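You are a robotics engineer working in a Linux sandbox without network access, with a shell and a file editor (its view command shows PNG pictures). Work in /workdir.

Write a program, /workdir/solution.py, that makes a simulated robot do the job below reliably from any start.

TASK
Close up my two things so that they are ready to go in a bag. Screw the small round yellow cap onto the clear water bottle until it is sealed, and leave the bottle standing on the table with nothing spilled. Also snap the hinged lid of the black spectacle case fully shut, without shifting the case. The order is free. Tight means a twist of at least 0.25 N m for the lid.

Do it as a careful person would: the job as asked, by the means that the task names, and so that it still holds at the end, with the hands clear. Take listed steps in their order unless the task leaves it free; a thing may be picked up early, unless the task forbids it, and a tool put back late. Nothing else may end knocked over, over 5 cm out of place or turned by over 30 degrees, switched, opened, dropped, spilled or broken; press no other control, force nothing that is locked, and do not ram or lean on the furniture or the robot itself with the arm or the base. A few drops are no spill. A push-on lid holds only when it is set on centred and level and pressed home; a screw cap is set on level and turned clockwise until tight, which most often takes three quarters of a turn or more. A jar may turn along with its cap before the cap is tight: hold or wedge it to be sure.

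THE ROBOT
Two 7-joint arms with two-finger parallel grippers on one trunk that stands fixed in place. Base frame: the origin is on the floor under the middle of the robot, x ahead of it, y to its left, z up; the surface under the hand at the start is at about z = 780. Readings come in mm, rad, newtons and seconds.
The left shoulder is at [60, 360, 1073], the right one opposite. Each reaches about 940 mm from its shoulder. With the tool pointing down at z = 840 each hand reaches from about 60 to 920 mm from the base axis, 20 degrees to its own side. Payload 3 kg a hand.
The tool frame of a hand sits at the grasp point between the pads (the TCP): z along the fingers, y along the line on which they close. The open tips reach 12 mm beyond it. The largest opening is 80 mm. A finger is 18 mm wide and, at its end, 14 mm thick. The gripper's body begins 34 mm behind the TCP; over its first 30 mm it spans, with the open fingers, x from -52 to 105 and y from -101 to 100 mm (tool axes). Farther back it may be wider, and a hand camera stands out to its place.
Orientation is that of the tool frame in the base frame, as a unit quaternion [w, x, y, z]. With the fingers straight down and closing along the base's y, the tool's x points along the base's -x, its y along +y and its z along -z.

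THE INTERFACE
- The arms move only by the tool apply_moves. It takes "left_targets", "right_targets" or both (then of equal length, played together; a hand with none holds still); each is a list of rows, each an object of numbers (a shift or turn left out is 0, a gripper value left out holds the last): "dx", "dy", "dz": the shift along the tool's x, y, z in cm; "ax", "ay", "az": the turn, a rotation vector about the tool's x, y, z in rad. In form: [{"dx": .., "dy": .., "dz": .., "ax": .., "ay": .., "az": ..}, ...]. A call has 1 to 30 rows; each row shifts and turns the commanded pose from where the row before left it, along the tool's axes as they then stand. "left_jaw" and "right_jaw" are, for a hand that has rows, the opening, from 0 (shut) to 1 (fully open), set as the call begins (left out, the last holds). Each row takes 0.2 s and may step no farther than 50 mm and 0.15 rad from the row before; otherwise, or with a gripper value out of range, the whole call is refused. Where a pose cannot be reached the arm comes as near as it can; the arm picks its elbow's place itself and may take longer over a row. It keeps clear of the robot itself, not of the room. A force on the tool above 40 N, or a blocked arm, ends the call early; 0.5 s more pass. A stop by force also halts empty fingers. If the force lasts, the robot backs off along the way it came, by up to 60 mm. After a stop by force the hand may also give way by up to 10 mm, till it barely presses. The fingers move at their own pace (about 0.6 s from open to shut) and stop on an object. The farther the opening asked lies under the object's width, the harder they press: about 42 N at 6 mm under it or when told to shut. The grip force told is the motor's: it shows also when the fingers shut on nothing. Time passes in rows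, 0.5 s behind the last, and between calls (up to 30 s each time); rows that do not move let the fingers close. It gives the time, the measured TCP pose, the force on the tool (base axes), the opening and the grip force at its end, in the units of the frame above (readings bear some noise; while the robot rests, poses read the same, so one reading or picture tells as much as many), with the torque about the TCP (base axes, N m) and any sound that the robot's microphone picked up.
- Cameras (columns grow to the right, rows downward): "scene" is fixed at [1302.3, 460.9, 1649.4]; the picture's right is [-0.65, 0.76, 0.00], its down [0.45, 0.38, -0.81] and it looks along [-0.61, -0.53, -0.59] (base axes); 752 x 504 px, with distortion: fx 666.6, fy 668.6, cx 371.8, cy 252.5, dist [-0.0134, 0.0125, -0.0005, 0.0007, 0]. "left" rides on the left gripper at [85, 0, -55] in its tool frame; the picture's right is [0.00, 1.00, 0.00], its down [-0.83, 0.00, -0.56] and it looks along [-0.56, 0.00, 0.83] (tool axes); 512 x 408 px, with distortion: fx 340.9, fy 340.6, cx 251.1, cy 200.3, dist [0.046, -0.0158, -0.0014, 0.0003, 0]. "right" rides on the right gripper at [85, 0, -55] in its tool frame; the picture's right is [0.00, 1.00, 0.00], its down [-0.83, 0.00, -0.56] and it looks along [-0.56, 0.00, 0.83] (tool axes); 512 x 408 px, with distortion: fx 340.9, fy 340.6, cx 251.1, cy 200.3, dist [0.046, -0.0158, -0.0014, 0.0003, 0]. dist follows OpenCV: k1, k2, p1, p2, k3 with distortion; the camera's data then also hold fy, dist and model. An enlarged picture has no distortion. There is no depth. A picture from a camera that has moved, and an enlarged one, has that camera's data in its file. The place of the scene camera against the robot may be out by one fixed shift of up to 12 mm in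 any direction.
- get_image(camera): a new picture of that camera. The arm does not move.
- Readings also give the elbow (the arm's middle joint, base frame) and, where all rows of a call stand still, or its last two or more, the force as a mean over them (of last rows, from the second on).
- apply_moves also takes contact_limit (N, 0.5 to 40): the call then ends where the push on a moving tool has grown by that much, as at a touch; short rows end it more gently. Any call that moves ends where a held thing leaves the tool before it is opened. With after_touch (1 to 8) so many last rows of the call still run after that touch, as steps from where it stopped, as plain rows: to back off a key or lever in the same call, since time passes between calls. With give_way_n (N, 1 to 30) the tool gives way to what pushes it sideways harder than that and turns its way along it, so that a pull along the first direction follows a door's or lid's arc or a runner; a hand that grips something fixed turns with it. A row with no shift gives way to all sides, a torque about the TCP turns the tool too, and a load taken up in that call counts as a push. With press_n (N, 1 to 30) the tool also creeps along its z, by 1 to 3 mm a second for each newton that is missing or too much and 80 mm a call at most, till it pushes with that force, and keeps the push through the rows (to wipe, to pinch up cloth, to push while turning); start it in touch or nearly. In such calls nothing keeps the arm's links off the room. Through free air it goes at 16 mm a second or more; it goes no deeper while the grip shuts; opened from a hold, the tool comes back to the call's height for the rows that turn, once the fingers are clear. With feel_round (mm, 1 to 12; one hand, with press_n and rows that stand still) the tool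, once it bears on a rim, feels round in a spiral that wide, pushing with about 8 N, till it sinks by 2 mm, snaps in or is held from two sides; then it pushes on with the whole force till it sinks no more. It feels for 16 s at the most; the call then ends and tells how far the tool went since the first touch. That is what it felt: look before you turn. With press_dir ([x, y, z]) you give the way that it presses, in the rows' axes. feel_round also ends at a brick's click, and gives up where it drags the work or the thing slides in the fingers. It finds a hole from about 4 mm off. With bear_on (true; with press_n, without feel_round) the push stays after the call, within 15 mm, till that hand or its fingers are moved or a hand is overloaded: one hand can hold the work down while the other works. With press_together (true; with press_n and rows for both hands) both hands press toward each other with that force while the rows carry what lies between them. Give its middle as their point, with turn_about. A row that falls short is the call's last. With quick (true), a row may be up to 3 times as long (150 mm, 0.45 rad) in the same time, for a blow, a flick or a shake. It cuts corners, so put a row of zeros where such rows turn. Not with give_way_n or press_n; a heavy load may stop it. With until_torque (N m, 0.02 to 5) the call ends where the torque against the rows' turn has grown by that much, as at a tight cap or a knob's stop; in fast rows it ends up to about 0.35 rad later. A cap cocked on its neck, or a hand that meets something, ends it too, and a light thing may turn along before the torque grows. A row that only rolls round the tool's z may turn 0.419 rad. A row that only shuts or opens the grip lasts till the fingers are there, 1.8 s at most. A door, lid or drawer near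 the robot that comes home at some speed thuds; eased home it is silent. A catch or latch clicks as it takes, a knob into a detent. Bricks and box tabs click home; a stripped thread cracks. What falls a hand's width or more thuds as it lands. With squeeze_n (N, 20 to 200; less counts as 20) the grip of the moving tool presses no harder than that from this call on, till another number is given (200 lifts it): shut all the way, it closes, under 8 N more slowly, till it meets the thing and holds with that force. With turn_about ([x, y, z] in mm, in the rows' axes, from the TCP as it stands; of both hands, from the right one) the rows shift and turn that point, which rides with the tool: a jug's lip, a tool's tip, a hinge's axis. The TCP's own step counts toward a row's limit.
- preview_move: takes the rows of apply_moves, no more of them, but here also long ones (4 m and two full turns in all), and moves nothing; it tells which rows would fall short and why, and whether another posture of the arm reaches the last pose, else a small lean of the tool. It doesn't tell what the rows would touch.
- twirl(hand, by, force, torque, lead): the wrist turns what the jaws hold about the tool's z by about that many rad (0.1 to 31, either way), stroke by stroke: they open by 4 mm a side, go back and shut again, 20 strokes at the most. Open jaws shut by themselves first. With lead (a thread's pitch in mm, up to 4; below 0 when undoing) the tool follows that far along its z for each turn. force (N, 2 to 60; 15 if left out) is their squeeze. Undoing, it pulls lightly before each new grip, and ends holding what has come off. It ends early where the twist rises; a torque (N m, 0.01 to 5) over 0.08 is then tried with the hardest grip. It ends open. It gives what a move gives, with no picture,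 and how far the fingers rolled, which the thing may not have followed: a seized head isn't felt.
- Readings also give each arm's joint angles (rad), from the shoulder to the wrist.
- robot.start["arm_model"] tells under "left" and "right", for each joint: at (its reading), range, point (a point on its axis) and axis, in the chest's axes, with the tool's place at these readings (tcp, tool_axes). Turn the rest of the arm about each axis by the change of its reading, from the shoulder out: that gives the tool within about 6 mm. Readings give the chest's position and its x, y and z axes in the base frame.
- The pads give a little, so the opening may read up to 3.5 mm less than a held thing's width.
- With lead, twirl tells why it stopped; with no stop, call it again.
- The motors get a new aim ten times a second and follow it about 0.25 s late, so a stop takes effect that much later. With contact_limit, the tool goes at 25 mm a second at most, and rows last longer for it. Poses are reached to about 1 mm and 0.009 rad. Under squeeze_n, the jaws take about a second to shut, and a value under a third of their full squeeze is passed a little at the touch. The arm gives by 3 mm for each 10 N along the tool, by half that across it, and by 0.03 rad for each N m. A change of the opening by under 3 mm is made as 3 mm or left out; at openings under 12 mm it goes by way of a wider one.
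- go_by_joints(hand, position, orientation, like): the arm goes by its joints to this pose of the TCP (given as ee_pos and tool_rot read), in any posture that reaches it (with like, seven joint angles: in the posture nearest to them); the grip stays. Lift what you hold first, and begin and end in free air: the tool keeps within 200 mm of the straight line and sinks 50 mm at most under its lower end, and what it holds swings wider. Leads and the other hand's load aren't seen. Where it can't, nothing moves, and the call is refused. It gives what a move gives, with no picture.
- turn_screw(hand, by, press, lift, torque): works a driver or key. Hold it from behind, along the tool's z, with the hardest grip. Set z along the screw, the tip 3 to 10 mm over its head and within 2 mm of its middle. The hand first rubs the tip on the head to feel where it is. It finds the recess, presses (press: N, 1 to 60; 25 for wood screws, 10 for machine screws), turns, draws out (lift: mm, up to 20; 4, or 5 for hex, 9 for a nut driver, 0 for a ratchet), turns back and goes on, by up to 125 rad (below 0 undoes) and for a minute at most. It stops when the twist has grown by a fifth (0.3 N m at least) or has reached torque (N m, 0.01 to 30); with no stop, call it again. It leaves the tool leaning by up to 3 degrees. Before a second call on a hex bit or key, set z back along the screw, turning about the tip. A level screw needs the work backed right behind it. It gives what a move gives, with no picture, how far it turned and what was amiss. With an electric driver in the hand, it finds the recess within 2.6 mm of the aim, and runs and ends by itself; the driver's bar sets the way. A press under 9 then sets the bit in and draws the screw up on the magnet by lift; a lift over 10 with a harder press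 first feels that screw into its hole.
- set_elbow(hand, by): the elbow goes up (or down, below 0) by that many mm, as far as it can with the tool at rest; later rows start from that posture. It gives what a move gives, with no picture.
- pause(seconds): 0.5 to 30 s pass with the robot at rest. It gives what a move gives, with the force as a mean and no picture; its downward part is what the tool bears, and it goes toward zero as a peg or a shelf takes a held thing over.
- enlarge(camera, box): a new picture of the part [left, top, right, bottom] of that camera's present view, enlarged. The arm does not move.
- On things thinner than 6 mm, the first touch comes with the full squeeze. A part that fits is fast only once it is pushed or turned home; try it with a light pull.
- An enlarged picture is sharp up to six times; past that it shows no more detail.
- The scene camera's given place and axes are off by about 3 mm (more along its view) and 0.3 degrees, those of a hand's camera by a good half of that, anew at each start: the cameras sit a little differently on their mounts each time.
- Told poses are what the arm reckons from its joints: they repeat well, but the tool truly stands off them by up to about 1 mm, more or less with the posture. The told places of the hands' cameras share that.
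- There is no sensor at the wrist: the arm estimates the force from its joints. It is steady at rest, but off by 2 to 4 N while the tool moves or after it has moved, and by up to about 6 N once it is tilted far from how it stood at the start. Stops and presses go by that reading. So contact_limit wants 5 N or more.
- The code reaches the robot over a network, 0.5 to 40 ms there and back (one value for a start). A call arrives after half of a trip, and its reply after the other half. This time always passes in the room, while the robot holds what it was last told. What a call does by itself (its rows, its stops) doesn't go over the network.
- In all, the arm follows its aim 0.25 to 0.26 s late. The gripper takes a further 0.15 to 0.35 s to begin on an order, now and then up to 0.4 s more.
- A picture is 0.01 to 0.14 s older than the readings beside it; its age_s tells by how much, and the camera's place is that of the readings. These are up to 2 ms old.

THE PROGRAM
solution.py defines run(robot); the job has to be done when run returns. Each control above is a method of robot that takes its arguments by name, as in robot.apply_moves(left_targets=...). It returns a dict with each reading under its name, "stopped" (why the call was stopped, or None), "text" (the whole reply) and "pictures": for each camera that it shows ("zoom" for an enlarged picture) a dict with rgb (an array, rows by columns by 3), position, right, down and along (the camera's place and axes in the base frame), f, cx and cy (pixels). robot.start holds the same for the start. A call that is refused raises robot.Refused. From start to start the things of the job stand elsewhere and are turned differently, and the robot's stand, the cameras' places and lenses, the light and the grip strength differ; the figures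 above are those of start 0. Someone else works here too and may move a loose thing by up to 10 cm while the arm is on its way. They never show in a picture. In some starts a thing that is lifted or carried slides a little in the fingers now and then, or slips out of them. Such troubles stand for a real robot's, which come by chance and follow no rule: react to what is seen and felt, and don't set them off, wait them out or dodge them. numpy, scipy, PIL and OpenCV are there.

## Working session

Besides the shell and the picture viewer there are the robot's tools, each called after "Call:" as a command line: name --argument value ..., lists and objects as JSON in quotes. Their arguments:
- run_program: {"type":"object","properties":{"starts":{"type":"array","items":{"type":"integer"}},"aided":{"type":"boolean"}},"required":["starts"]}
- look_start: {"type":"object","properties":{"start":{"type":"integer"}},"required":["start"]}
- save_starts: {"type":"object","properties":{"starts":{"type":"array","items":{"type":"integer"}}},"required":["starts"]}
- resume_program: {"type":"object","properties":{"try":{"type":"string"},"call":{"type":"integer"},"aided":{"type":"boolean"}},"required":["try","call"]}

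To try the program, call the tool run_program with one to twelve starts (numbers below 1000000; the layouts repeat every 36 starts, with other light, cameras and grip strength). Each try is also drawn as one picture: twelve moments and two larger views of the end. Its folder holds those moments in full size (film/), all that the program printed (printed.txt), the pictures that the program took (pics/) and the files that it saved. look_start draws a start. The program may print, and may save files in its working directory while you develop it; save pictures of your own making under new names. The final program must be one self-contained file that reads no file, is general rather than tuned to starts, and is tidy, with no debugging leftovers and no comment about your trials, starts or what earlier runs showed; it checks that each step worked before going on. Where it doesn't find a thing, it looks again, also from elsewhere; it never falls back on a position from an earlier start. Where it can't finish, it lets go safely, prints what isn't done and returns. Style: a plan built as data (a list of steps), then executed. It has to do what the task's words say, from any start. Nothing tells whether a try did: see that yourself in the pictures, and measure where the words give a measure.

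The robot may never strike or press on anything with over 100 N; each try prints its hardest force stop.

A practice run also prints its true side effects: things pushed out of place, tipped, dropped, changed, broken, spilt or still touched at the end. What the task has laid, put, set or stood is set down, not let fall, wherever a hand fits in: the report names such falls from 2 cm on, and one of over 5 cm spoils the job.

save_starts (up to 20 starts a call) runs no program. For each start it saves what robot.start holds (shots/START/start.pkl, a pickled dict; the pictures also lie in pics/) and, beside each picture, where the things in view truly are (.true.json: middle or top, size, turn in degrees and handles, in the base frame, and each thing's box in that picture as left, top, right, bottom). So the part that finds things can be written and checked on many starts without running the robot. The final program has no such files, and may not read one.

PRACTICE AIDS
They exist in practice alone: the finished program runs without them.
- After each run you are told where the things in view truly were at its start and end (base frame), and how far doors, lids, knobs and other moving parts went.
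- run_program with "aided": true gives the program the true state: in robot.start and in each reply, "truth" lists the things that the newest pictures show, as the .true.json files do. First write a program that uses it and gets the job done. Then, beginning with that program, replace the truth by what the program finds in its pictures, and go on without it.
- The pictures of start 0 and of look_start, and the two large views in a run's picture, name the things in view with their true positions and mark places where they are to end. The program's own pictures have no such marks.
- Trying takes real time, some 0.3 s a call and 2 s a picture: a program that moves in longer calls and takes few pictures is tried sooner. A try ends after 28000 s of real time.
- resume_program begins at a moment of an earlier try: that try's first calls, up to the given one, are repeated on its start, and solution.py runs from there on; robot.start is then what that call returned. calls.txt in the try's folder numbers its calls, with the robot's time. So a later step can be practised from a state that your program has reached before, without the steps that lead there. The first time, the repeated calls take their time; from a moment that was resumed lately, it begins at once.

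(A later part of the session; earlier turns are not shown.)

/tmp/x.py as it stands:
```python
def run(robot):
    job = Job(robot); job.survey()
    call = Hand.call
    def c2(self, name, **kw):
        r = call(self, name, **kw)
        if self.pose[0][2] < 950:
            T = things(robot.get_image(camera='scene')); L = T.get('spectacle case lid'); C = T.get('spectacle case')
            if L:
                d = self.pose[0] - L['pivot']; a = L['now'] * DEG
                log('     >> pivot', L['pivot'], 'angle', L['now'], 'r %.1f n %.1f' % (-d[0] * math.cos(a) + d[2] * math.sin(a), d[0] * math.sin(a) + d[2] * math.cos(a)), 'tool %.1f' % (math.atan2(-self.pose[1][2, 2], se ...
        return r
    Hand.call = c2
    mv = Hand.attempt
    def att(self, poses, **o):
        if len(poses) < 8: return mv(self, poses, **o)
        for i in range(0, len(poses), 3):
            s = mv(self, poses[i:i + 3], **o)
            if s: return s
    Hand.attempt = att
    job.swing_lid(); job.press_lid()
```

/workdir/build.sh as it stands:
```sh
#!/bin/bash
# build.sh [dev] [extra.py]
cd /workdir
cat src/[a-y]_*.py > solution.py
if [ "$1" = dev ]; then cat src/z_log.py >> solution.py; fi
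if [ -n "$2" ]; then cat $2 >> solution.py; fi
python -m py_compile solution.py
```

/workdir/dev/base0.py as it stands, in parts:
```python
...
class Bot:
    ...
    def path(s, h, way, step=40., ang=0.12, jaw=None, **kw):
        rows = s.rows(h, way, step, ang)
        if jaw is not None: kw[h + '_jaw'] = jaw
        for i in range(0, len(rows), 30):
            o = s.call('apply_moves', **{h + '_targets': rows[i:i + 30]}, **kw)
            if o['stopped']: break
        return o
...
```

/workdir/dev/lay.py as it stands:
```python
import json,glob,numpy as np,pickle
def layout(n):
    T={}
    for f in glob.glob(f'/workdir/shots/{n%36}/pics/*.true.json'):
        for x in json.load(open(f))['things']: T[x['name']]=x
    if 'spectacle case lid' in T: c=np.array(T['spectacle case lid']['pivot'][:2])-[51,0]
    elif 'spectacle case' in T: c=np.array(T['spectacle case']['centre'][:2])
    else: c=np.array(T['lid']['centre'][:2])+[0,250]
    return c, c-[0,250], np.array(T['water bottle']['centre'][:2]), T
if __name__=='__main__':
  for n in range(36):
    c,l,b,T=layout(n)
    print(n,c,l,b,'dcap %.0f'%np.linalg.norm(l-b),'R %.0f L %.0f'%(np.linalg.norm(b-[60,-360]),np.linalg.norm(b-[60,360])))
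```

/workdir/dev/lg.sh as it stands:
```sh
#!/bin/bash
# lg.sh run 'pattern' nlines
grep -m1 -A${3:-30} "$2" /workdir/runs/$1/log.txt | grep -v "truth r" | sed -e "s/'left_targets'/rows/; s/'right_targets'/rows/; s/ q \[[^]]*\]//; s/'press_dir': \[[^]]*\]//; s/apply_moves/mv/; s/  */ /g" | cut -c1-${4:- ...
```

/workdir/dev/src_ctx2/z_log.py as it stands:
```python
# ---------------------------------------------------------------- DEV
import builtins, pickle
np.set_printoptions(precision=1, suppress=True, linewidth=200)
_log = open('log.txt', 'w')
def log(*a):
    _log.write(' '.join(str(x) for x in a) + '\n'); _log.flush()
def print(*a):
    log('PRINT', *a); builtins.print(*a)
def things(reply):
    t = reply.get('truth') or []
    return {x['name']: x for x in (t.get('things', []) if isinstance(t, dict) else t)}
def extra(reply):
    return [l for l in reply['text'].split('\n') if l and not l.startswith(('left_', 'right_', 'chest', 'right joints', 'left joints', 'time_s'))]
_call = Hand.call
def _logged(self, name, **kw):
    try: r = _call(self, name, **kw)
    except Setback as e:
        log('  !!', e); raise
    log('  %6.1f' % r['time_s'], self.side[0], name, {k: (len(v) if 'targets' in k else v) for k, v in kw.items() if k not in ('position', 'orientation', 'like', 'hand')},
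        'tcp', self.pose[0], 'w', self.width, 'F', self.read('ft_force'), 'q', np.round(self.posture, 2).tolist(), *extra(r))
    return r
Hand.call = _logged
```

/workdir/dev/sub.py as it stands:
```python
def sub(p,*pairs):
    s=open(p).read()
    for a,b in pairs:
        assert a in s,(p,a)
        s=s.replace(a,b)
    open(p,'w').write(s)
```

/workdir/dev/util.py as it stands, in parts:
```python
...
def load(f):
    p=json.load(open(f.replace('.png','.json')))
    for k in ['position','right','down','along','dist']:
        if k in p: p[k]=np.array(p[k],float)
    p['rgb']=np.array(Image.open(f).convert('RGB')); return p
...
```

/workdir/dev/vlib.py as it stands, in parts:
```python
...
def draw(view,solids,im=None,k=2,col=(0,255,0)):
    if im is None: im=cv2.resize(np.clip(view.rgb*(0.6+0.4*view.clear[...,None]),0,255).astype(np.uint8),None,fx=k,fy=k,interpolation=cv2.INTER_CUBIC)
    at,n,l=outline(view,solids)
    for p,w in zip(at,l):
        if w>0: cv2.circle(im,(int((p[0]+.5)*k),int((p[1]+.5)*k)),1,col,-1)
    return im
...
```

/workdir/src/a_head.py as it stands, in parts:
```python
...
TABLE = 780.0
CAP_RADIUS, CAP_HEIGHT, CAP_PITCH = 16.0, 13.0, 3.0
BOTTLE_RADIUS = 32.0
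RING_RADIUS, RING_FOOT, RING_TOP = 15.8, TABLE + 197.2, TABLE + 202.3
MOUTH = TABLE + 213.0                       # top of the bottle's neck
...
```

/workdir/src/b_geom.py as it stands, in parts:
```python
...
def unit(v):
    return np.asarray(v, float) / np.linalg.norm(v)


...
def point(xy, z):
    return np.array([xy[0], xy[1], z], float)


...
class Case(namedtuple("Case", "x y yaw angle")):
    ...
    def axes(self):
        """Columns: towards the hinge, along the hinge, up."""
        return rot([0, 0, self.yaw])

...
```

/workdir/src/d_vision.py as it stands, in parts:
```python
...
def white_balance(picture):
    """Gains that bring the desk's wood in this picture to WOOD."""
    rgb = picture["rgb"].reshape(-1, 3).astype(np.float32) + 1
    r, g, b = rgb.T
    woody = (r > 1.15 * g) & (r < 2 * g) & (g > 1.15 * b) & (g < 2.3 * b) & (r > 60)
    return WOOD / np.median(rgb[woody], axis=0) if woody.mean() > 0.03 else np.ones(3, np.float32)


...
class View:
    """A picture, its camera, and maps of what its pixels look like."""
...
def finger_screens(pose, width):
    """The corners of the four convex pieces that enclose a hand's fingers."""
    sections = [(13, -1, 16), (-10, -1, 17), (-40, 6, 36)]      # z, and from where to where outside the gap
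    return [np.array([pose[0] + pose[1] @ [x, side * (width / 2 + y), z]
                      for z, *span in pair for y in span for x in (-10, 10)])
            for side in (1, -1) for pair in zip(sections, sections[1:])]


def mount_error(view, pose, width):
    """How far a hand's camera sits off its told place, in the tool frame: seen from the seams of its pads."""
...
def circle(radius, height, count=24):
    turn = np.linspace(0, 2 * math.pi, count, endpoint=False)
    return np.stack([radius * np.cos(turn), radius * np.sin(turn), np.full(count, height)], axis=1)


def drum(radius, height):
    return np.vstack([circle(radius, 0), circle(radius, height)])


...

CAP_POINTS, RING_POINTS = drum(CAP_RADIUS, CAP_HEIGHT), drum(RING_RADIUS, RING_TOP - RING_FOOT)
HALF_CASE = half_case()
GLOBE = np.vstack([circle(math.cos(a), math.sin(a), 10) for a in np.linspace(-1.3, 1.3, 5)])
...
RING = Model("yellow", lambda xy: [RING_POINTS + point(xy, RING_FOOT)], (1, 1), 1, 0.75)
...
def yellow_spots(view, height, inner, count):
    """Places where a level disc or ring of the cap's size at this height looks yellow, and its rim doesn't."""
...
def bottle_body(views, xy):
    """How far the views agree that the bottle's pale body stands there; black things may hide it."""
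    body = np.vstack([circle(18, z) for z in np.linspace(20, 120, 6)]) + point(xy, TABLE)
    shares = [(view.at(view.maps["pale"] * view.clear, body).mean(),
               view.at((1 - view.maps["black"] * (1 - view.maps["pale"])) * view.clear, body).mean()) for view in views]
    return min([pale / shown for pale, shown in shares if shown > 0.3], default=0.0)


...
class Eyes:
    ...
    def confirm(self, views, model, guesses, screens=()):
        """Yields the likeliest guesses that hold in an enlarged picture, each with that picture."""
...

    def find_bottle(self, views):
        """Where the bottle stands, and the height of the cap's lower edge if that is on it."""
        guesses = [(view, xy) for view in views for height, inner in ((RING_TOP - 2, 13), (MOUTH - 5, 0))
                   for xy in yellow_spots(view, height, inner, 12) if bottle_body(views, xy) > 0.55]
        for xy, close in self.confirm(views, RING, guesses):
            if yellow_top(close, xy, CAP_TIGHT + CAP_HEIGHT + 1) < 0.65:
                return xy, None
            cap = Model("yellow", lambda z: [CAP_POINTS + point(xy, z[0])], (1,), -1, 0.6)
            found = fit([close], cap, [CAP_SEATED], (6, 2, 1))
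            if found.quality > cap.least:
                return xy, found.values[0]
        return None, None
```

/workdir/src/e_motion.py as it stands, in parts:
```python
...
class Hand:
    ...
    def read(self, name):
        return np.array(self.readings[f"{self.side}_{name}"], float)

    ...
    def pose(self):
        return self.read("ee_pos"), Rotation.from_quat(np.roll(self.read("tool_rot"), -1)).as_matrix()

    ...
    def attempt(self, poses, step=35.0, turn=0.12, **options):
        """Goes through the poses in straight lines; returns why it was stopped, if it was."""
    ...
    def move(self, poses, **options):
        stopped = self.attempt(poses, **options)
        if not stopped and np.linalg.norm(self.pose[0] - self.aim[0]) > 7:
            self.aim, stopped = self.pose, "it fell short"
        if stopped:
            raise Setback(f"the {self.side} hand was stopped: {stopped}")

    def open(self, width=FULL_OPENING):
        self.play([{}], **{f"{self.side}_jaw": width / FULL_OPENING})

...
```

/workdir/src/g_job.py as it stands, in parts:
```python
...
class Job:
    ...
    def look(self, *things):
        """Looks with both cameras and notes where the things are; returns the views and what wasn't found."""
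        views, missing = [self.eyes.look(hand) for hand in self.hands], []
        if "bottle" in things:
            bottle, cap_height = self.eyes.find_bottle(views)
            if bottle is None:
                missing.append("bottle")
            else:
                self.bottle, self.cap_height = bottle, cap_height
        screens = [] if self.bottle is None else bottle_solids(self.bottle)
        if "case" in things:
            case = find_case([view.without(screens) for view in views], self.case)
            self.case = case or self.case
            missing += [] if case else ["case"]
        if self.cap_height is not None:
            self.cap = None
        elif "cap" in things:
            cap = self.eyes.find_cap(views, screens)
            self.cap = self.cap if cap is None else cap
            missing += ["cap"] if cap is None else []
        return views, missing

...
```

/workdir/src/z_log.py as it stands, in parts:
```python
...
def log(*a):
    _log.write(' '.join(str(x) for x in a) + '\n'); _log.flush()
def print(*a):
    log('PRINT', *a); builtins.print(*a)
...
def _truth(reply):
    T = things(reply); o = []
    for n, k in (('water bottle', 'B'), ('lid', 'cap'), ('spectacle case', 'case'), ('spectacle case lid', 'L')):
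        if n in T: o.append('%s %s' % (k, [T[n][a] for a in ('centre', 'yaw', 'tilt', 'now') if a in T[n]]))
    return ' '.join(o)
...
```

View /tmp/m.png

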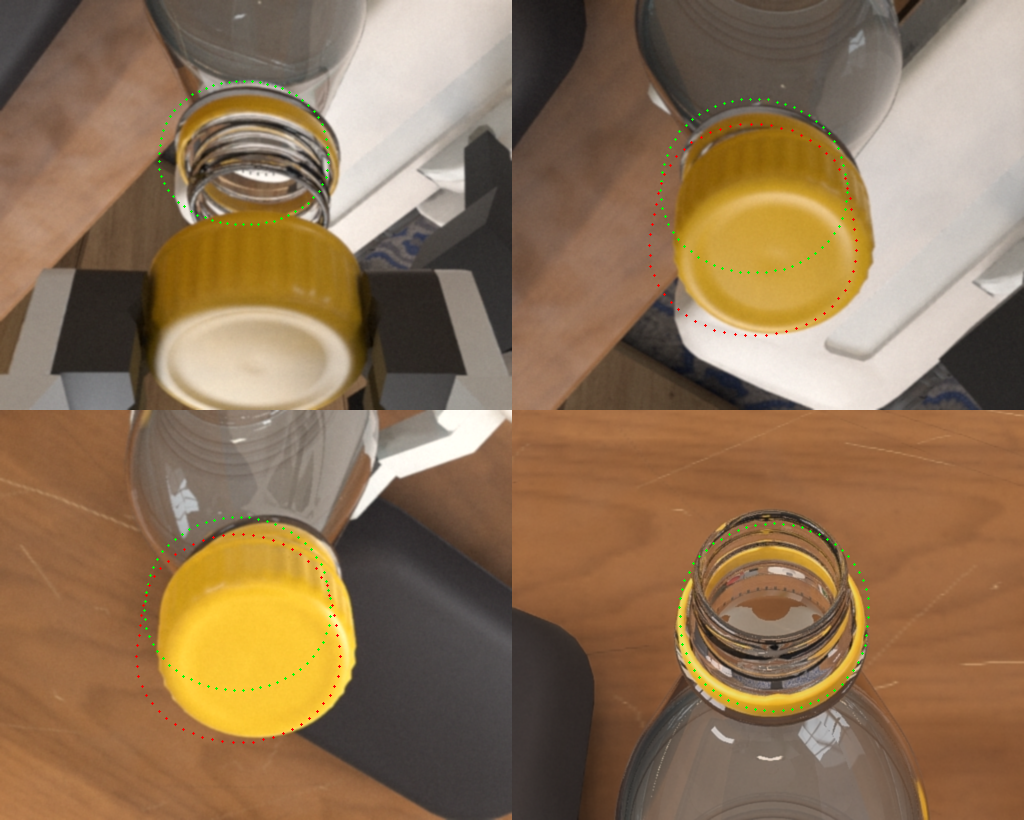

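```bash
cd /workdir && cat >> dev/vlib.py <<'E'
CAMROT=np.array([[0,1,0],unit([-.83,0,-.56]),unit([-.56,0,.83])]).T
_mounts={}
def toolpose(p):
    R=np.array([p['right'],p['down'],p['along']]).T@CAMROT.T
    return (p['position']-R@[85,0,-55],R)
def mount(run,side):
    if (run,side) not in _mounts:
        p=load(f'/workdir/runs/{run}/pics/000_{side}.png'); g=white_balance(p)
        _mounts[run,side]=mount_error(View(p,g),toolpose(p),80.1),g
    return _mounts[run,side]
def calview(run,name,side=None,width=None,cal=1):
    d=f'/workdir/runs/{run}/pics/'; p=load(d+name+'.png'); parent=p
    if 'zoom' in name:
        k=int(name[:3])
        for f in sorted(glob.glob(d+'*_left.png')+glob.glob(d+'*_right.png'),reverse=True):
            if int(f.split('/')[-1][:3])<k:
                q=json.load(open(f.replace('.png','.json')))
                if np.linalg.norm(np.array(q['position'])-p['position'])<1.5: parent=load(f); side=f.split('_')[-1][:-4]; break
    else: side=name.split('_')[1]
    e,g=mount(run,side); pose=toolpose(parent)
    v=View(p,g,pose[1]@e*cal,finger_screens(pose,width) if width else []); v.pose=pose; v.side=side
    return v
E
cat > /tmp/v.py <<'E'
exec(open('/workdir/dev/vlib.py').read())
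ims=[]
print(mount('021_start16','left'),mount('021_start16','right'))
for name,xy,cz in (('067_zoom',(621,84.3),None),('076_zoom',(621,84.3),987.6),('090_zoom',(621,84.3),984.7),('047_zoom',(621,82),None)):
    v=calview('021_start16',name)
    print(name,v.position,v.axes[2],v.focal)
    im=draw(v,[RING_POINTS+point(xy,RING_FOOT+1)],k=1)
    if cz: im=draw(v,[CAP_POINTS+point(xy,cz)],im,k=1,col=(255,0,0))
    ims.append(im)
Image.fromarray(np.vstack([np.hstack(ims[:2]),np.hstack(ims[2:])])).save('/tmp/m.png')
E
python /tmp/v.py
```

```text
(array([ 2.5, -0.1, -1.3]), array([0.9, 0.9, 0.8], dtype=float32)) (array([-0.1, -2.3,  2. ]), array([1.1, 1.1, 1. ], dtype=float32))
067_zoom [ 676.5   18.  1075.4] [-0.3  0.4 -0.8] [681.4 681.4]
076_zoom [ 673.9   17.9 1121.5] [-0.3  0.4 -0.8] [971.4 971.4]
090_zoom [ 554.    30.1 1120.3] [ 0.4  0.3 -0.8] [967.5 967.5]
047_zoom [ 503.5   80.8 1156.2] [ 0.8  0.  -0.6] [1152.6 1152.6]
```

View /tmp/m.png

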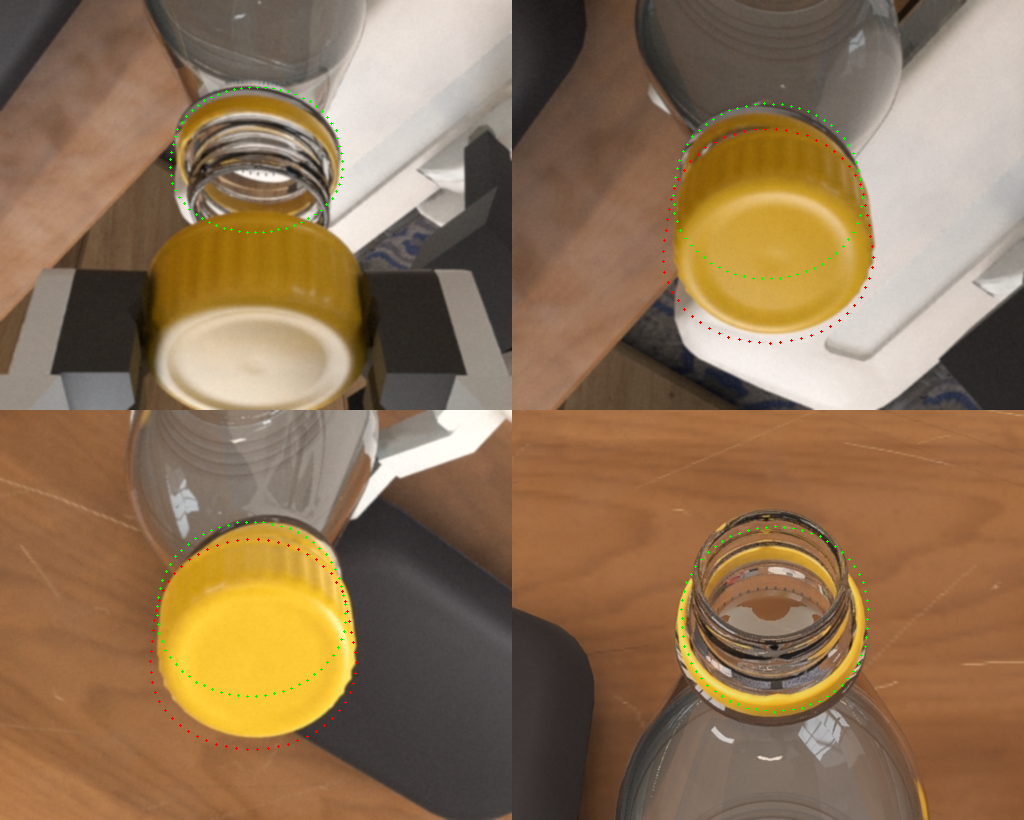

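```bash
cd /workdir && cat > /tmp/e.py <<'E'
import sys; sys.path.insert(0,'/workdir/dev')
from sub import sub
sub('src/d_vision.py',
('''    def find_bottle(self, views):
        """Where the bottle stands, and the height of the cap's lower edge if that is on it."""
        guesses = [(view, xy) for view in views for height, inner in ((RING_TOP - 2, 13), (MOUTH - 5, 0))
                   for xy in yellow_spots(view, height, inner, 12) if bottle_body(views, xy) > 0.55]
        for xy, close in self.confirm(views, RING, guesses):
''','''    def find_bottle(self, views, last):
        """Where the bottle stands, and the height of the cap's lower edge if that is on it."""
        def sightings():
            if last is not None:
                yield from self.confirm(views, RING, [(view, last) for view in views])
            yield from self.confirm(views, RING, [
                (view, xy) for view in views for height, inner in ((RING_TOP - 2, 13), (MOUTH - 5, 0))
                for xy in yellow_spots(view, height, inner, 12) if bottle_body(views, xy) > 0.55])
        for xy, close in sightings():
'''),
('''CAP_POINTS, RING_POINTS = drum(CAP_RADIUS, CAP_HEIGHT), drum(RING_RADIUS, RING_TOP - RING_FOOT)
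''','''CAP_POINTS = np.vstack([drum(CAP_RADIUS, CAP_HEIGHT - CAP_BEVEL), circle(CAP_RADIUS - CAP_BEVEL, CAP_HEIGHT)])
RING_POINTS = drum(RING_RADIUS, RING_TOP - RING_FOOT)
'''))
sub('src/a_head.py',('CAP_RADIUS, CAP_HEIGHT, CAP_PITCH = 16.0, 13.0, 3.0','CAP_RADIUS, CAP_HEIGHT, CAP_BEVEL, CAP_PITCH = 16.0, 13.0, 1.5, 3.0'),
 ('15.8, TABLE + 197.2, TABLE + 202.3','15.6, TABLE + 199.7, TABLE + 202.3'))
sub('src/g_job.py',('self.eyes.find_bottle(views)','self.eyes.find_bottle(views, self.bottle)'))
E
python /tmp/e.py && ./build.sh dev
```

```text
(no output)
```

Call:
run_program --starts '[1,3,4,6,7,8]' --aided true

```text
start 1: the program ran to its end; ended at 179 s after 131 calls; force stops 0; side effects: water broken; picture: runs/022_start1/film.png
truly, at the start (base frame, mm): water bottle middle [865.0, -58.0, 886.0], turned -62.0 degrees; spectacle case lid middle [866.0, 200.0, 848.0], turned to 100.0 degrees (shut 0.0, open 100.0); lid middle [791.0, -50.0, 786.0], turned -90.0 degrees
truly, at the end (base frame, mm): water bottle middle [862.0, -57.0, 886.0], turned -82.0 degrees; spectacle case lid middle [791.0, 200.0, 817.0], turned to -0.0 degrees (shut 0.0, open 100.0)
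truly, parts that move: spectacle case lid turns from 0 (shut) to 100 (open) degrees: 100 at the start, -0 to 100 on the way, -0 at the end; spray bottle trigger turns from 0 (shut) to 20 (open) degrees: -0 at the start, -0 to -0 on the way, -0 at the end; kitchen scale tare button slides from 0 (shut) to 2 (open) mm: -0 at the start, -0 to -0 on the way, -0 at the end; middle table drawer slides from 0 (shut) to 330 (open) mm: 0 at the start, 0 to 0 on the way, 0 at the end; poetry book cover turns from 0 (shut) to 180 (open) degrees: -0 at the start, -0 to -0 on the way, -0 at the end; left table drawer slides from 0 (shut) to 330 (open) mm: 0 at the start, 0 to 0 on the way, 0 at the end
Could not snap the lid shut: the lid didn't stay down.
The bottle is sealed and the case is shut.

start 3: the program ran to its end; ended at 252 s after 188 calls; force stops 0; side effects: none; picture: runs/022_start3/film.png
truly, at the start (base frame, mm): water bottle middle [811.0, 118.0, 886.0], turned -82.0 degrees; spectacle case lid middle [631.0, 100.0, 848.0], turned to 100.0 degrees (shut 0.0, open 100.0); spray bottle trigger middle [917.0, -216.0, 1005.0], turned to -0.0 degrees (shut 0.0, open 20.0); lid middle [556.0, -150.0, 786.0], turned -90.0 degrees; kitchen scale tare button middle [644.0, -375.0, 799.0], slid to -0.0 (shut 0.0, open 2.0)
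truly, at the end (base frame, mm): water bottle middle [810.0, 121.0, 886.0], turned -87.0 degrees; spectacle case lid middle [561.0, 97.0, 817.0], turned to -0.0 degrees (shut 0.0, open 100.0)
truly, parts that move: spectacle case lid turns from 0 (shut) to 100 (open) degrees: 100 at the start, -0 to 100 on the way, -0 at the end; spray bottle trigger turns from 0 (shut) to 20 (open) degrees: -0 at the start, -0 to -0 on the way, -0 at the end; kitchen scale tare button slides from 0 (shut) to 2 (open) mm: -0 at the start, -0 to -0 on the way, -0 at the end; poetry book cover turns from 0 (shut) to 180 (open) degrees: -0 at the start, -0 to -0 on the way, -0 at the end; desk fan vanes turns from 0 (shut) to 180 (open) degrees: -0 at the start, -0 to -0 on the way, -0 at the end; desk fan speed dial turns from 0 (shut) to 120 (open) degrees: 0 at the start, 0 to 0 on the way, 0 at the end; left table drawer slides from 0 (shut) to 330 (open) mm: 0 at the start, 0 to 0 on the way, 0 at the end; middle table drawer slides from 0 (shut) to 330 (open) mm: 0 at the start, 0 to 0 on the way, 0 at the end
Could not snap the lid shut: the lid didn't stay down.
Could not check the result: the spectacle case is not snapped shut.
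Could not snap the lid shut: the left hand was stopped: it fell short.
Could not snap the lid shut: the left hand was stopped: it fell short.
Could not snap the lid shut: the left hand was stopped: it fell short.
Could not check the result: the spectacle case is not snapped shut.
The bottle is sealed and the case is shut.

start 4: the program ran to its end; ended at 272 s after 208 calls; force stops 0; side effects: none; picture: runs/022_start4/film.png
truly, at the start (base frame, mm): water bottle middle [874.0, -7.0, 886.0], turned 93.0 degrees; spectacle case lid middle [815.0, 34.0, 848.0], turned to 100.0 degrees (shut 0.0, open 100.0); lid middle [740.0, -216.0, 786.0], turned -90.0 degrees
truly, at the end (base frame, mm): water bottle middle [875.0, -8.0, 886.0], turned 105.0 degrees; spectacle case lid middle [735.0, 35.0, 817.0], turned to -0.0 degrees (shut 0.0, open 100.0)
truly, parts that move: spectacle case lid turns from 0 (shut) to 100 (open) degrees: 100 at the start, -0 to 100 on the way, -0 at the end; spray bottle trigger turns from 0 (shut) to 20 (open) degrees: -0 at the start, -0 to -0 on the way, -0 at the end; kitchen scale tare button slides from 0 (shut) to 2 (open) mm: -0 at the start, -0 to -0 on the way, -0 at the end; middle table drawer slides from 0 (shut) to 330 (open) mm: 0 at the start, 0 to 0 on the way, 0 at the end; poetry book cover turns from 0 (shut) to 180 (open) degrees: -0 at the start, -0 to -0 on the way, -0 at the end; left table drawer slides from 0 (shut) to 330 (open) mm: 0 at the start, 0 to 0 on the way, 0 at the end
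Could not check the result: the bottle is not sealed.
Could not check the result: the bottle is not sealed.
The bottle is sealed and the case is shut.

start 6: the program ran to its end; ended at 136 s after 108 calls; force stops 0; side effects: none; picture: runs/022_start6/film.png
truly, at the start (base frame, mm): water bottle middle [856.0, -35.0, 886.0], turned 135.0 degrees; spectacle case lid middle [804.0, 200.0, 848.0], turned to 100.0 degrees (shut 0.0, open 100.0)
truly, at the end (base frame, mm): water bottle middle [728.0, -179.0, 886.0], turned 123.0 degrees; spectacle case lid middle [730.0, 199.0, 817.0], turned to -0.0 degrees (shut 0.0, open 100.0); lid middle [728.0, -51.0, 786.0], turned -90.0 degrees; kitchen scale tare button middle [844.0, -275.0, 799.0], slid to -0.0 (shut 0.0, open 2.0); spectacle case middle [730.0, 199.0, 790.0], turned -90.0 degrees; kitchen scale middle [930.0, -220.0, 789.0], turned -90.0 degrees; index card middle [855.0, -400.0, 780.0], turned -85.0 degrees
truly, parts that move: spectacle case lid turns from 0 (shut) to 100 (open) degrees: 100 at the start, -0 to 100 on the way, -0 at the end; spray bottle trigger turns from 0 (shut) to 20 (open) degrees: -0 at the start, -0 to -0 on the way, -0 at the end; kitchen scale tare button slides from 0 (shut) to 2 (open) mm: -0 at the start, -0 to -0 on the way, -0 at the end; middle table drawer slides from 0 (shut) to 330 (open) mm: 0 at the start, 0 to 0 on the way, 0 at the end; desk fan vanes turns from 0 (shut) to 180 (open) degrees: -0 at the start, -0 to -0 on the way, -0 at the end; desk fan speed dial turns from 0 (shut) to 120 (open) degrees: 0 at the start, 0 to 0 on the way, 0 at the end; poetry book cover turns from 0 (shut) to 180 (open) degrees: -0 at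 the start, -0 to -0 on the way, -0 at the end; left table drawer slides from 0 (shut) to 330 (open) mm: 0 at the start, 0 to 0 on the way, 0 at the end
Could not make room to work: the bottle didn't come to stand where it should.
Could not set the cap on the neck: the bottle's neck is not to be seen under the cap.
Could not find the things: the left hand has no way to its lookout.
Could not find the things: the left hand has no way to its lookout.
Could not find the things: the left hand has no way to its lookout.
Not done: the spectacle case is not snapped shut; the bottle is not sealed; the bottle is not back where it stood.

start 7: the program ran to its end; ended at 160 s after 171 calls; force stops 0; side effects: water tipped; spilled 242 ml or g; water was pushed out of place; something was spilt; picture: runs/022_start7/film.png
truly, at the start (base frame, mm): water bottle middle [790.0, 130.0, 886.0], turned -177.0 degrees; spectacle case lid middle [865.0, 261.0, 848.0], turned to 100.0 degrees (shut 0.0, open 100.0); lid middle [790.0, 11.0, 786.0], turned -90.0 degrees
truly, at the end (base frame, mm): water bottle middle [764.0, -164.0, 812.0], turned -166.0 degrees; spectacle case lid middle [789.0, 261.0, 817.0], turned to -0.0 degrees (shut 0.0, open 100.0)
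truly, parts that move: spectacle case lid turns from 0 (shut) to 100 (open) degrees: 100 at the start, -0 to 100 on the way, -0 at the end; poetry book cover turns from 0 (shut) to 180 (open) degrees: -0 at the start, -0 to -0 on the way, -0 at the end; left table drawer slides from 0 (shut) to 330 (open) mm: 0 at the start, 0 to 0 on the way, 0 at the end; middle table drawer slides from 0 (shut) to 330 (open) mm: 0 at the start, 0 to 0 on the way, 0 at the end; kitchen scale tare button slides from 0 (shut) to 2 (open) mm: -0 at the start, -0 to -0 on the way, -0 at the end
Could not make room to work: the bottle is not to be seen.
Could not check the result: the bottle is not sealed; the bottle is not back where it stood.
Could not check the result: the bottle is not sealed; the bottle is not back where it stood.
Not done: the bottle is not sealed; the bottle is not back where it stood.

start 8: the program ran to its end; ended at 162 s after 185 calls; force stops 0; side effects: water tipped; spilled 242 ml or g; water was pushed out of place; something was spilt; picture: runs/022_start8/film.png
truly, at the start (base frame, mm): water bottle middle [942.0, 115.0, 886.0], turned -141.0 degrees; spectacle case lid middle [815.0, 258.0, 848.0], turned to 100.0 degrees (shut 0.0, open 100.0); lid middle [740.0, 8.0, 786.0], turned -90.0 degrees
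truly, at the end (base frame, mm): water bottle middle [702.0, -130.0, 812.0], turned -70.0 degrees; spectacle case lid middle [740.0, 258.0, 817.0], turned to -0.0 degrees (shut 0.0, open 100.0)
truly, parts that move: spectacle case lid turns from 0 (shut) to 100 (open) degrees: 100 at the start, -0 to 100 on the way, -0 at the end; poetry book cover turns from 0 (shut) to 180 (open) degrees: -0 at the start, -0 to -0 on the way, -0 at the end; spray bottle trigger turns from 0 (shut) to 20 (open) degrees: -0 at the start, -0 to -0 on the way, -0 at the end; desk fan vanes turns from 0 (shut) to 180 (open) degrees: -0 at the start, -0 to -0 on the way, -0 at the end; desk fan speed dial turns from 0 (shut) to 120 (open) degrees: 0 at the start, 0 to 0 on the way, 0 at the end; middle table drawer slides from 0 (shut) to 330 (open) mm: 0 at the start, 0 to 0 on the way, 0 at the end; kitchen scale tare button slides from 0 (shut) to 2 (open) mm: -0 at the start, -0 to -0 on the way, -0 at the end; left table drawer slides from 0 (shut) to 330 (open) mm: 0 at the start, 0 to 0 on the way, 0 at the end
Could not make room to work: the bottle is not to be seen.
Could not check the result: the bottle is not sealed; the bottle is not back where it stood.
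Could not check the result: the bottle is not sealed; the bottle is not back where it stood.
Not done: the bottle is not sealed; the bottle is not back where it stood.
```

```bash
cd /workdir && for s in 7 8; do echo == $s; ./dev/lg.sh 022_start$s "STEP make" 19 250; done; echo == 6; ./dev/lg.sh 022_start6 "STEP make" 19 250
```

```text
== 7
STEP make room to work
 8.6 l mv {rows: 1, 'left_jaw': 0.75} tcp [ 450.1 275.2 1300. ] w 59.8 F [-0.1 1.3 0.1]
 11.3 l go_by_joints {} tcp [ 771.2 135.5 1068.3] w 59.8 F [ 1.6 -1.6 0.4]
 truth l B [[790.0, 130.0, 886.0], -177.0, 0] cap [[790.0, 11.0, 786.0], -90.0, 0] case [[790.0, 261.0, 790.0], -90.0, 0] L [[865.0, 261.0, 848.0], 100.0]
 LOOK ('bottle', 'case', 'cap') missing ['case'] case [790.2 259.8 -0.5 99.8] bottle [788.8 130.7] capz None cap [790.9 9.9] cpu 0.3
 13.4 l mv {rows: 6} tcp [788.4 130.4 982.9] w 59.8 F [ 0.4 -1.5 0.9]
 15.2 l mv {rows: 1, 'left_jaw': 0.0, 'squeeze_n': 60} tcp [788.2 130.8 981.6] w 26.5 F [ 0.3 -0.9 1.9]
 16.2 l mv {rows: 2} tcp [787.8 131. 988.5] w 26.5 F [ 1.4 -1.3 -5.1]
 22.7 l mv {rows: 30} tcp [734.8 -83.4 991.6] w 28.2 F [0.4 1.2 1.9]
 24.1 l mv {rows: 4} tcp [ 751. -115.5 991.5] w 27.5 F [ 2.9 -0.2 1.7]
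 25.4 l mv {rows: 5, 'contact_limit': 6} tcp [ 751.1 -115.5 991.5] w 27.5 F [ 1.5 -0.2 2.3] stopped in row 4 (left hand): the force on the tool changed by as much as was asked; the commanded pose now lies on the row's line, as far along as the tool g
 26.6 l mv {rows: 1, 'left_jaw': 0.75} tcp [ 751. -115.5 991.5] w 60.5 F [ 0.6 -0.4 -0.4]
 27.8 l mv {rows: 3} tcp [ 733.4 -107.8 1067.3] w 60.5 F [ 0.4 -0.2 -1.2]
 truth l B [[764.0, -164.0, 812.0], -166.0, 90] cap [[790.0, 11.0, 786.0], -90.0, 0] L [[865.0, 261.0, 848.0], 100.0]
 LOOK ('bottle',) missing ['bottle'] case [790.2 259.8 -0.5 99.8] bottle [788.8 130.7] capz None cap [790.9 9.9] cpu 0.6
 cpu 3.4
PRINT Could not make room to work: the bottle is not to be seen.
 29.7 l mv {rows: 1, 'left_jaw': 1.0} tcp [ 733.5 -107.9 1067.5] w 79.9 F [ 0.6 -0.3 -1.4]
== 8
STEP make room to work
 7.2 l mv {rows: 1, 'left_jaw': 0.75} tcp [ 450.1 274.8 1300. ] w 60.0 F [ 2. 1.9 -0.7]
 10.4 l go_by_joints {} tcp [ 906. 127.1 1067.6] w 60.0 F [3.3 1.1 1.7]
 truth l B [[942.0, 115.0, 886.0], -141.0, 0] cap [[740.0, 8.0, 786.0], -90.0, 0] case [[740.0, 258.0, 790.0], -90.0, 0] L [[815.0, 258.0, 848.0], 100.0]
 LOOK ('bottle', 'case', 'cap') missing [] case [741.7 257.4 -1.2 101.7] bottle [939.1 115.7] capz None cap [741.5 9.1] cpu 0.3
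 12.0 l go_by_joints {} tcp [ 900.9 126.7 1068.2] w 60.0 F [2.9 1. 0.6]
 truth l B [[942.0, 115.0, 886.0], -141.0, 0] cap [[740.0, 8.0, 786.0], -90.0, 0] case [[740.0, 258.0, 790.0], -90.0, 0] L [[815.0, 258.0, 848.0], 100.0]
 LOOK ('bottle', 'case', 'cap') missing [] case [741.7 257.2 -1. 101.3] bottle [938.3 115.9] capz None cap [741.5 9.1] cpu 0.3
 15.0 l mv {rows: 7} tcp [937.8 115.5 981.4] w 60.0 F [ 2.7 1.5 -0.7]
 16.6 l mv {rows: 1, 'left_jaw': 0.0, 'squeeze_n': 60} tcp [937.8 115.6 980.9] w 26.8 F [2.9 2.2 0.2]
 18.3 l mv {rows: 2} tcp [938.1 115.4 990.7] w 26.8 F [ 4.2 1.2 -4.9]
 24.8 l mv {rows: 30} tcp [783.2 -76.8 992. ] w 26.5 F [ 3.6 2.1 -1.8]
 26.3 l mv {rows: 5} tcp [ 762.9 -116.6 992.4] w 26.5 F [3.4 3.5 2.1]
 27.7 l mv {rows: 5, 'contact_limit': 6} tcp [ 762.8 -116.3 992.4] w 26.5 F [3.5 2.7 1.8] stopped in row 4 (left hand): the force on the tool changed by as much as was asked; the commanded pose now lies on the row's line, as far along as the tool got
 29.5 l mv {rows: 1, 'left_jaw': 0.75} tcp [ 763.1 -117.2 991.5] w 60.5 F [1.8 0.4 1.4]
 30.8 l mv {rows: 4} tcp [ 725.5 -106. 1066. ] w 60.5 F [ 2. 2. -2.]
 truth l B [[702.0, -130.0, 812.0], -70.0, 90] cap [[740.0, 8.0, 786.0], -90.0, 0] L [[815.0, 258.0, 848.0], 100.0]
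== 6
STEP make room to work
 7.3 r mv {rows: 1, 'right_jaw': 0.75} tcp [ 449.7 -274.9 1300. ] w 59.9 F [0. 0.4 1. ]
 10.6 r go_by_joints {} tcp [ 839.2 -43. 1067.7] w 59.9 F [ 0.2 -0.9 1.3]
 truth l B [[856.0, -35.0, 886.0], 135.0, 0] cap [[729.0, -50.0, 786.0], -90.0, 0] case [[729.0, 200.0, 790.0], -90.0, 0] L [[804.0, 200.0, 848.0], 100.0]
 LOOK ('bottle', 'case', 'cap') missing [] case [728.1 200.3 0.6 99.9] bottle [854.1 -36.5] capz None cap [729.5 -49.7] cpu 0.3
 12.7 r mv {rows: 6} tcp [853.5 -36. 983.6] w 59.9 F [ 0.8 -1.6 0.9]
 14.6 r mv {rows: 1, 'right_jaw': 0.0, 'squeeze_n': 60} tcp [854.2 -36.3 982.7] w 26.2 F [ 0.1 -1.1 0.4]
 15.6 r mv {rows: 2} tcp [854.2 -36.4 990.7] w 26.2 F [-0.1 -1.4 -4.6]
 20.9 r mv {rows: 24} tcp [ 727.8 -178.4 989.3] w 25.1 F [0.3 0.8 1.2]
 22.2 r mv {rows: 5, 'contact_limit': 6} tcp [ 727.6 -178.9 989.2] w 25.1 F [0.5 0.7 0.8] stopped in row 4 (right hand): the force on the tool changed by as much as was asked; the commanded pose now lies on the row's line, as far along as the tool go
 23.4 r mv {rows: 1, 'right_jaw': 0.75} tcp [ 727.9 -179.3 989.5] w 60.2 F [0.5 0. 0.5]
 24.5 r mv {rows: 3} tcp [ 710.2 -186.3 1067.9] w 60.2 F [ 0. -0.7 0.3]
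 truth l B [[787.0, -146.0, 887.0], 128.0, 1] cap [[729.0, -50.0, 786.0], -90.0, 0] L [[804.0, 200.0, 848.0], 100.0]
 LOOK ('bottle',) missing [] case [728.1 200.3 0.6 99.9] bottle [ 785.5 -146.1] capz None cap [729.5 -49.7] cpu 0.3
 cpu 2.3
PRINT Could not make room to work: the bottle didn't come to stand where it should.
 25.8 r mv {rows: 1, 'right_jaw': 1.0} tcp [ 710.2 -186.2 1068.1] w 79.9 F [-0.3 -0.9 0.7]
STEP find the things
```

```bash
cd /workdir && grep -v "truth r" runs/022_start1/log.txt | grep -n -E "truth|grip|squeeze|twirl|STEP|PRINT|heard" | sed -e "s/'left_targets'/rows/; s/'right_targets'/rows/; s/ q \[[^]]*\]//; s/'press_dir': \[[^]]*\]//; s/apply_moves/mv/; s/  */ /g" | cut -c1-220; ls runs/022_start1; cat runs/022_start1/printed.txt
```

```text
1:STEP find the things
4: truth l B [[865.0, -58.0, 886.0], -62.0, 0] L [[866.0, 200.0, 848.0], 100.0]
7:STEP make room to work
10: truth l B [[865.0, -58.0, 886.0], -62.0, 0] cap [[791.0, -50.0, 786.0], -90.0, 0] case [[791.0, 200.0, 790.0], -90.0, 0] L [[866.0, 200.0, 848.0], 100.0]
13: 13.8 r mv {rows: 1, 'right_jaw': 0.0, 'squeeze_n': 60} tcp [861.2 -60.8 981.5] w 26.4 F [-0.9 0.7 -0.7]
19: truth l B [[696.0, 39.0, 886.0], -62.0, 0] cap [[791.0, -50.0, 786.0], -90.0, 0] case [[791.0, 200.0, 790.0], -90.0, 0] L [[866.0, 200.0, 848.0], 100.0]
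24:STEP bring the lid forward
27: truth l B [[696.0, 39.0, 886.0], -62.0, 0] cap [[791.0, -50.0, 786.0], -90.0, 0] case [[791.0, 200.0, 790.0], -90.0, 0] L [[866.0, 200.0, 848.0], 100.0]
31: 40.2 l mv {rows: 1, 'left_jaw': 0.0, 'squeeze_n': 30} tcp [865.7 226.4 875.9] w 6.1 F [0.5 1.3 3.3]
36: truth l B [[696.0, 39.0, 886.0], -62.0, 0] L [[823.0, 200.0, 852.0], 55.2]
39:STEP snap the lid shut
42: truth l B [[696.0, 39.0, 886.0], -62.0, 0] cap [[791.0, -50.0, 786.0], -90.0, 0] case [[788.0, 200.0, 790.0], -90.0, 0] L [[823.0, 200.0, 852.0], 55.2]
45: truth l B [[696.0, 39.0, 886.0], -62.0, 0] cap [[791.0, -50.0, 786.0], -90.0, 0] case [[788.0, 200.0, 790.0], -90.0, 0] L [[823.0, 200.0, 852.0], 55.2]
48: 67.0 l mv {rows: 21} tcp [747. 200.1 835.4] w 0.0 F [ 1.7 -2.2 0.1] heard: click
53: truth l B [[696.0, 39.0, 886.0], -62.0, 0] L [[791.0, 200.0, 817.0], -0.0]
56:PRINT Could not snap the lid shut: the lid didn't stay down.
57:STEP find the things
58: truth l B [[696.0, 39.0, 886.0], -62.0, 0] L [[791.0, 200.0, 817.0], -0.0]
61:STEP make room to work
63:STEP hold the bottle
66: truth l B [[696.0, 39.0, 886.0], -62.0, 0] cap [[791.0, -50.0, 786.0], -90.0, 0] case [[791.0, 200.0, 790.0], -90.0, 0] L [[791.0, 200.0, 817.0], -0.0]
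70: 86.8 l mv {rows: 1, 'left_jaw': 0.0, 'squeeze_n': 25} tcp [690.2 41.2 877.5] w 56.3 F [ 2.9 1.3 -0.3]
72:STEP take the cap
73: 87.9 r mv {rows: 1, 'right_jaw': 0.7} tcp [ 450. -275. 1299.8] w 56.0 F [-0.8 1.3 -1.3] heard: crack
75: truth l B [[696.0, 41.0, 887.0], -62.0, 0] cap [[791.0, -50.0, 786.0], -90.0, 0] case [[791.0, 200.0, 790.0], -90.0, 0] L [[791.0, 200.0, 817.0], -0.0]
79: 96.9 r mv {rows: 1, 'right_jaw': 0.0, 'squeeze_n': 25} tcp [789.7 -53.6 796.3] w 30.7 F [ 0. 2.3 -1.4]
81:STEP set the cap on the neck
87: truth l B [[696.0, 42.0, 887.0], -62.0, 0] cap [[696.0, 42.0, 993.0], -80.0, 0] case [[791.0, 200.0, 790.0], -90.0, 0] L [[791.0, 200.0, 817.0], -0.0]
90:STEP screw the cap tight
93: truth l B [[696.0, 42.0, 887.0], -62.0, 0] cap [[696.0, 42.0, 993.0], -80.0, 0] case [[791.0, 200.0, 790.0], -90.0, 0] L [[791.0, 200.0, 817.0], -0.0]
96: 112.1 r mv {rows: 1, 'squeeze_n': 200} tcp [695.5 43.7 997.9] w 49.6 F [-1.9 1.2 -1.5]
97: 141.1 r twirl {'by': 8.0, 'force': 20, 'torque': 0.44, 'lead': 3.0} tcp [696.5 41.1 994.5] w 47.8 F [-0.4 2.5 -0.1] fingers rolled: 4.468 strokes: 4 stopped: the twist at the wrist rose to the torque asked for
99: truth l B [[697.0, 42.0, 887.0], -72.0, 0] cap [[697.0, 42.0, 990.0], 6.0, 0] case [[791.0, 200.0, 790.0], -90.0, 0] L [[791.0, 200.0, 817.0], -0.0]
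102:STEP let go of the bottle
109:STEP put the bottle back
110: truth l B [[685.0, 26.0, 886.0], -82.0, 0] L [[791.0, 200.0, 817.0], -0.0]
114: truth l B [[685.0, 26.0, 886.0], -82.0, 0] cap [[685.0, 26.0, 990.0], -5.0, 0] case [[791.0, 200.0, 790.0], -90.0, 0] L [[791.0, 200.0, 817.0], -0.0]
117: 163.0 l mv {rows: 1, 'left_jaw': 0.0, 'squeeze_n': 60} tcp [682.8 25.3 988.7] w 31.3 F [ 1.3 3.2 -1.3]
123: truth l B [[862.0, -57.0, 886.0], -82.0, 0] cap [[862.0, -57.0, 990.0], -5.0, 0] case [[791.0, 200.0, 790.0], -90.0, 0] L [[791.0, 200.0, 817.0], -0.0]
128:STEP check the result
129: truth l B [[862.0, -57.0, 886.0], -82.0, 0] L [[791.0, 200.0, 817.0], -0.0]
132:PRINT The bottle is sealed and the case is shut.
calls.txt
film
film.png
log.txt
pics
printed.txt
solution.py
Could not snap the lid shut: the lid didn't stay down.
The bottle is sealed and the case is shut.
```

```bash
cd /workdir && ls runs/022_start7/film runs/022_start8/film | tr '\n' ' '; sed -n 1,24p runs/022_start7/calls.txt | cut -c1-200
```

```text
runs/022_start7/film: 00_0s.png 01_11s.png 02_28s.png 03_46s.png 04_57s.png 05_72s.png 06_85s.png 07_97s.png 08_108s.png 09_130s.png 10_147s.png 11_160s.png  runs/022_start8/film: 00_0s.png 01_12s.png 02_31s.png 03_41s.png 04_54s.png 05_68s.png 06_87s.png 07_98s.png 08_110s.png 09_124s.png 10_149s.png 11_162s.png 1 1.7 s go_by_joints
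2 3.7 s go_by_joints
3 3.8 s get_image
4 3.8 s get_image
5 4.1 s enlarge
6 5.5 s enlarge
7 8.6 s apply_moves
8 11.3 s go_by_joints
9 11.3 s get_image
10 11.4 s get_image
11 11.4 s enlarge
12 11.7 s enlarge
13 13.4 s apply_moves
14 15.2 s apply_moves
15 16.2 s apply_moves
16 22.7 s apply_moves
17 24.1 s apply_moves
18 25.4 s apply_moves
19 26.6 s apply_moves
20 27.8 s apply_moves
21 27.8 s get_image
22 27.9 s get_image
23 28.2 s enlarge
24 28.3 s enlarge
```

View /workdir/runs/022_start7/film.png

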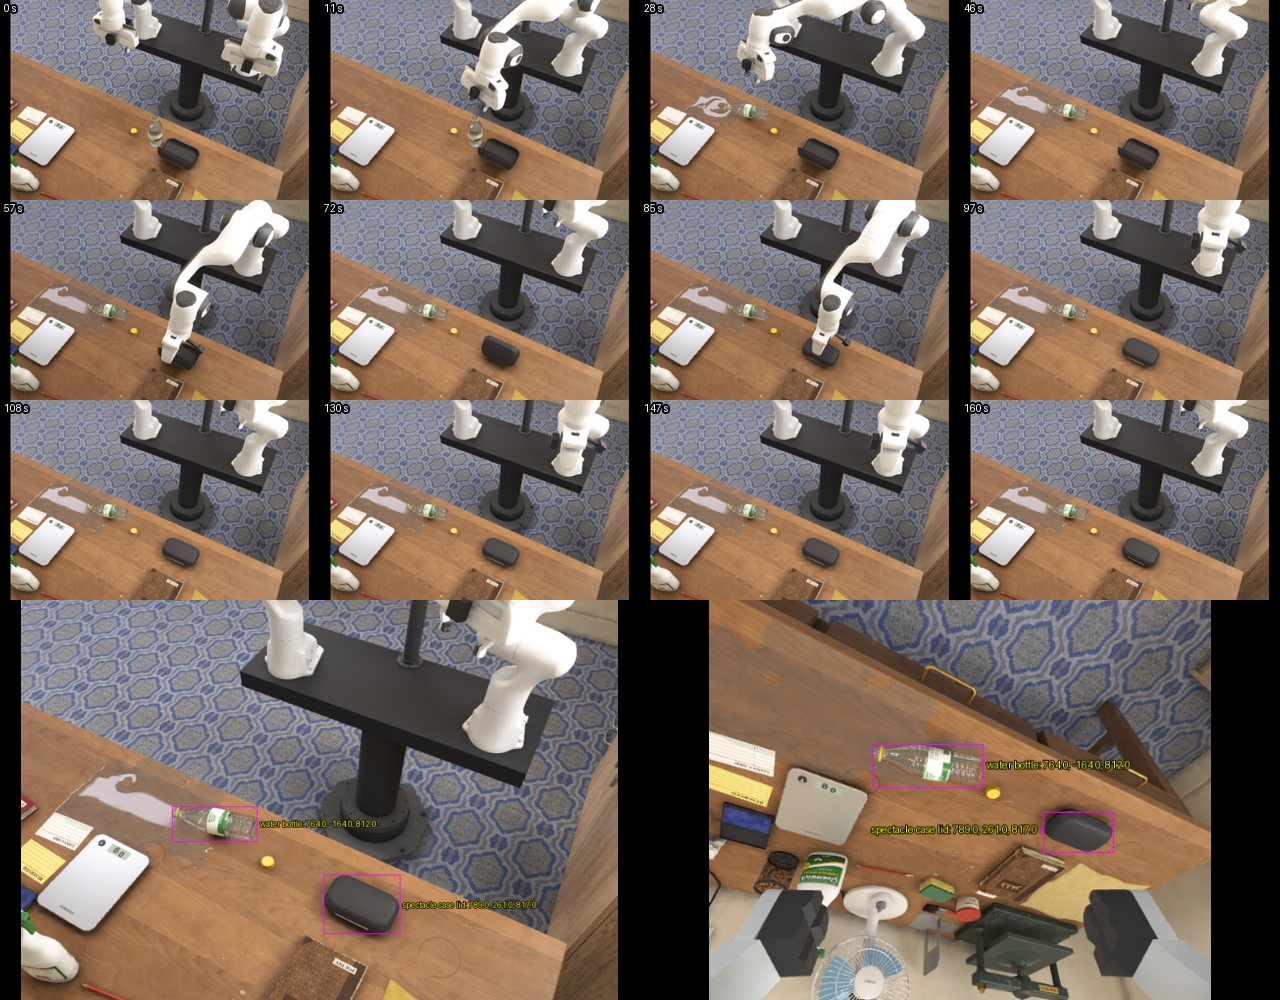

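```bash
cd /workdir && cat > dev/x_base.py <<'E'
class Bare(Hand):
    def __init__(self, side, robot, readings):
        self.side, self.robot, self.readings = side, robot, readings
        self.aim = self.pose; self.heard = ""
def bare(robot):
    r = dict(robot.start); return Bare('left', robot, r), Bare('right', robot, r)
def tr(robot, cam='scene'):
    r = robot.get_image(camera=cam); log('     truth', _truth(r)); return r
def shift(hand, d, **k):
    return hand.attempt([(hand.aim[0] + np.array(d, float), hand.aim[1])], **k)
E
cat dev/x_base.py > /tmp/x.py; cat >> /tmp/x.py <<'E'
def run(robot):
    L,R=bare(robot); tr(robot); tr(robot,'left')
    log(L.pose[1])
    z=L.pose[0][2]+8
    L.move([(point(L.pose[0],z),L.aim[1])],step=4); tr(robot)
    for xy in [(765,100),(745,70),(732,35),(730,0),(730,-40),(735,-83),(751,-115)]:
        L.move([(point(xy,z),L.aim[1])],step=10); tr(robot)
    tr(robot,'left')
E
./build.sh dev /tmp/x.py
```

```text
(no output)
```

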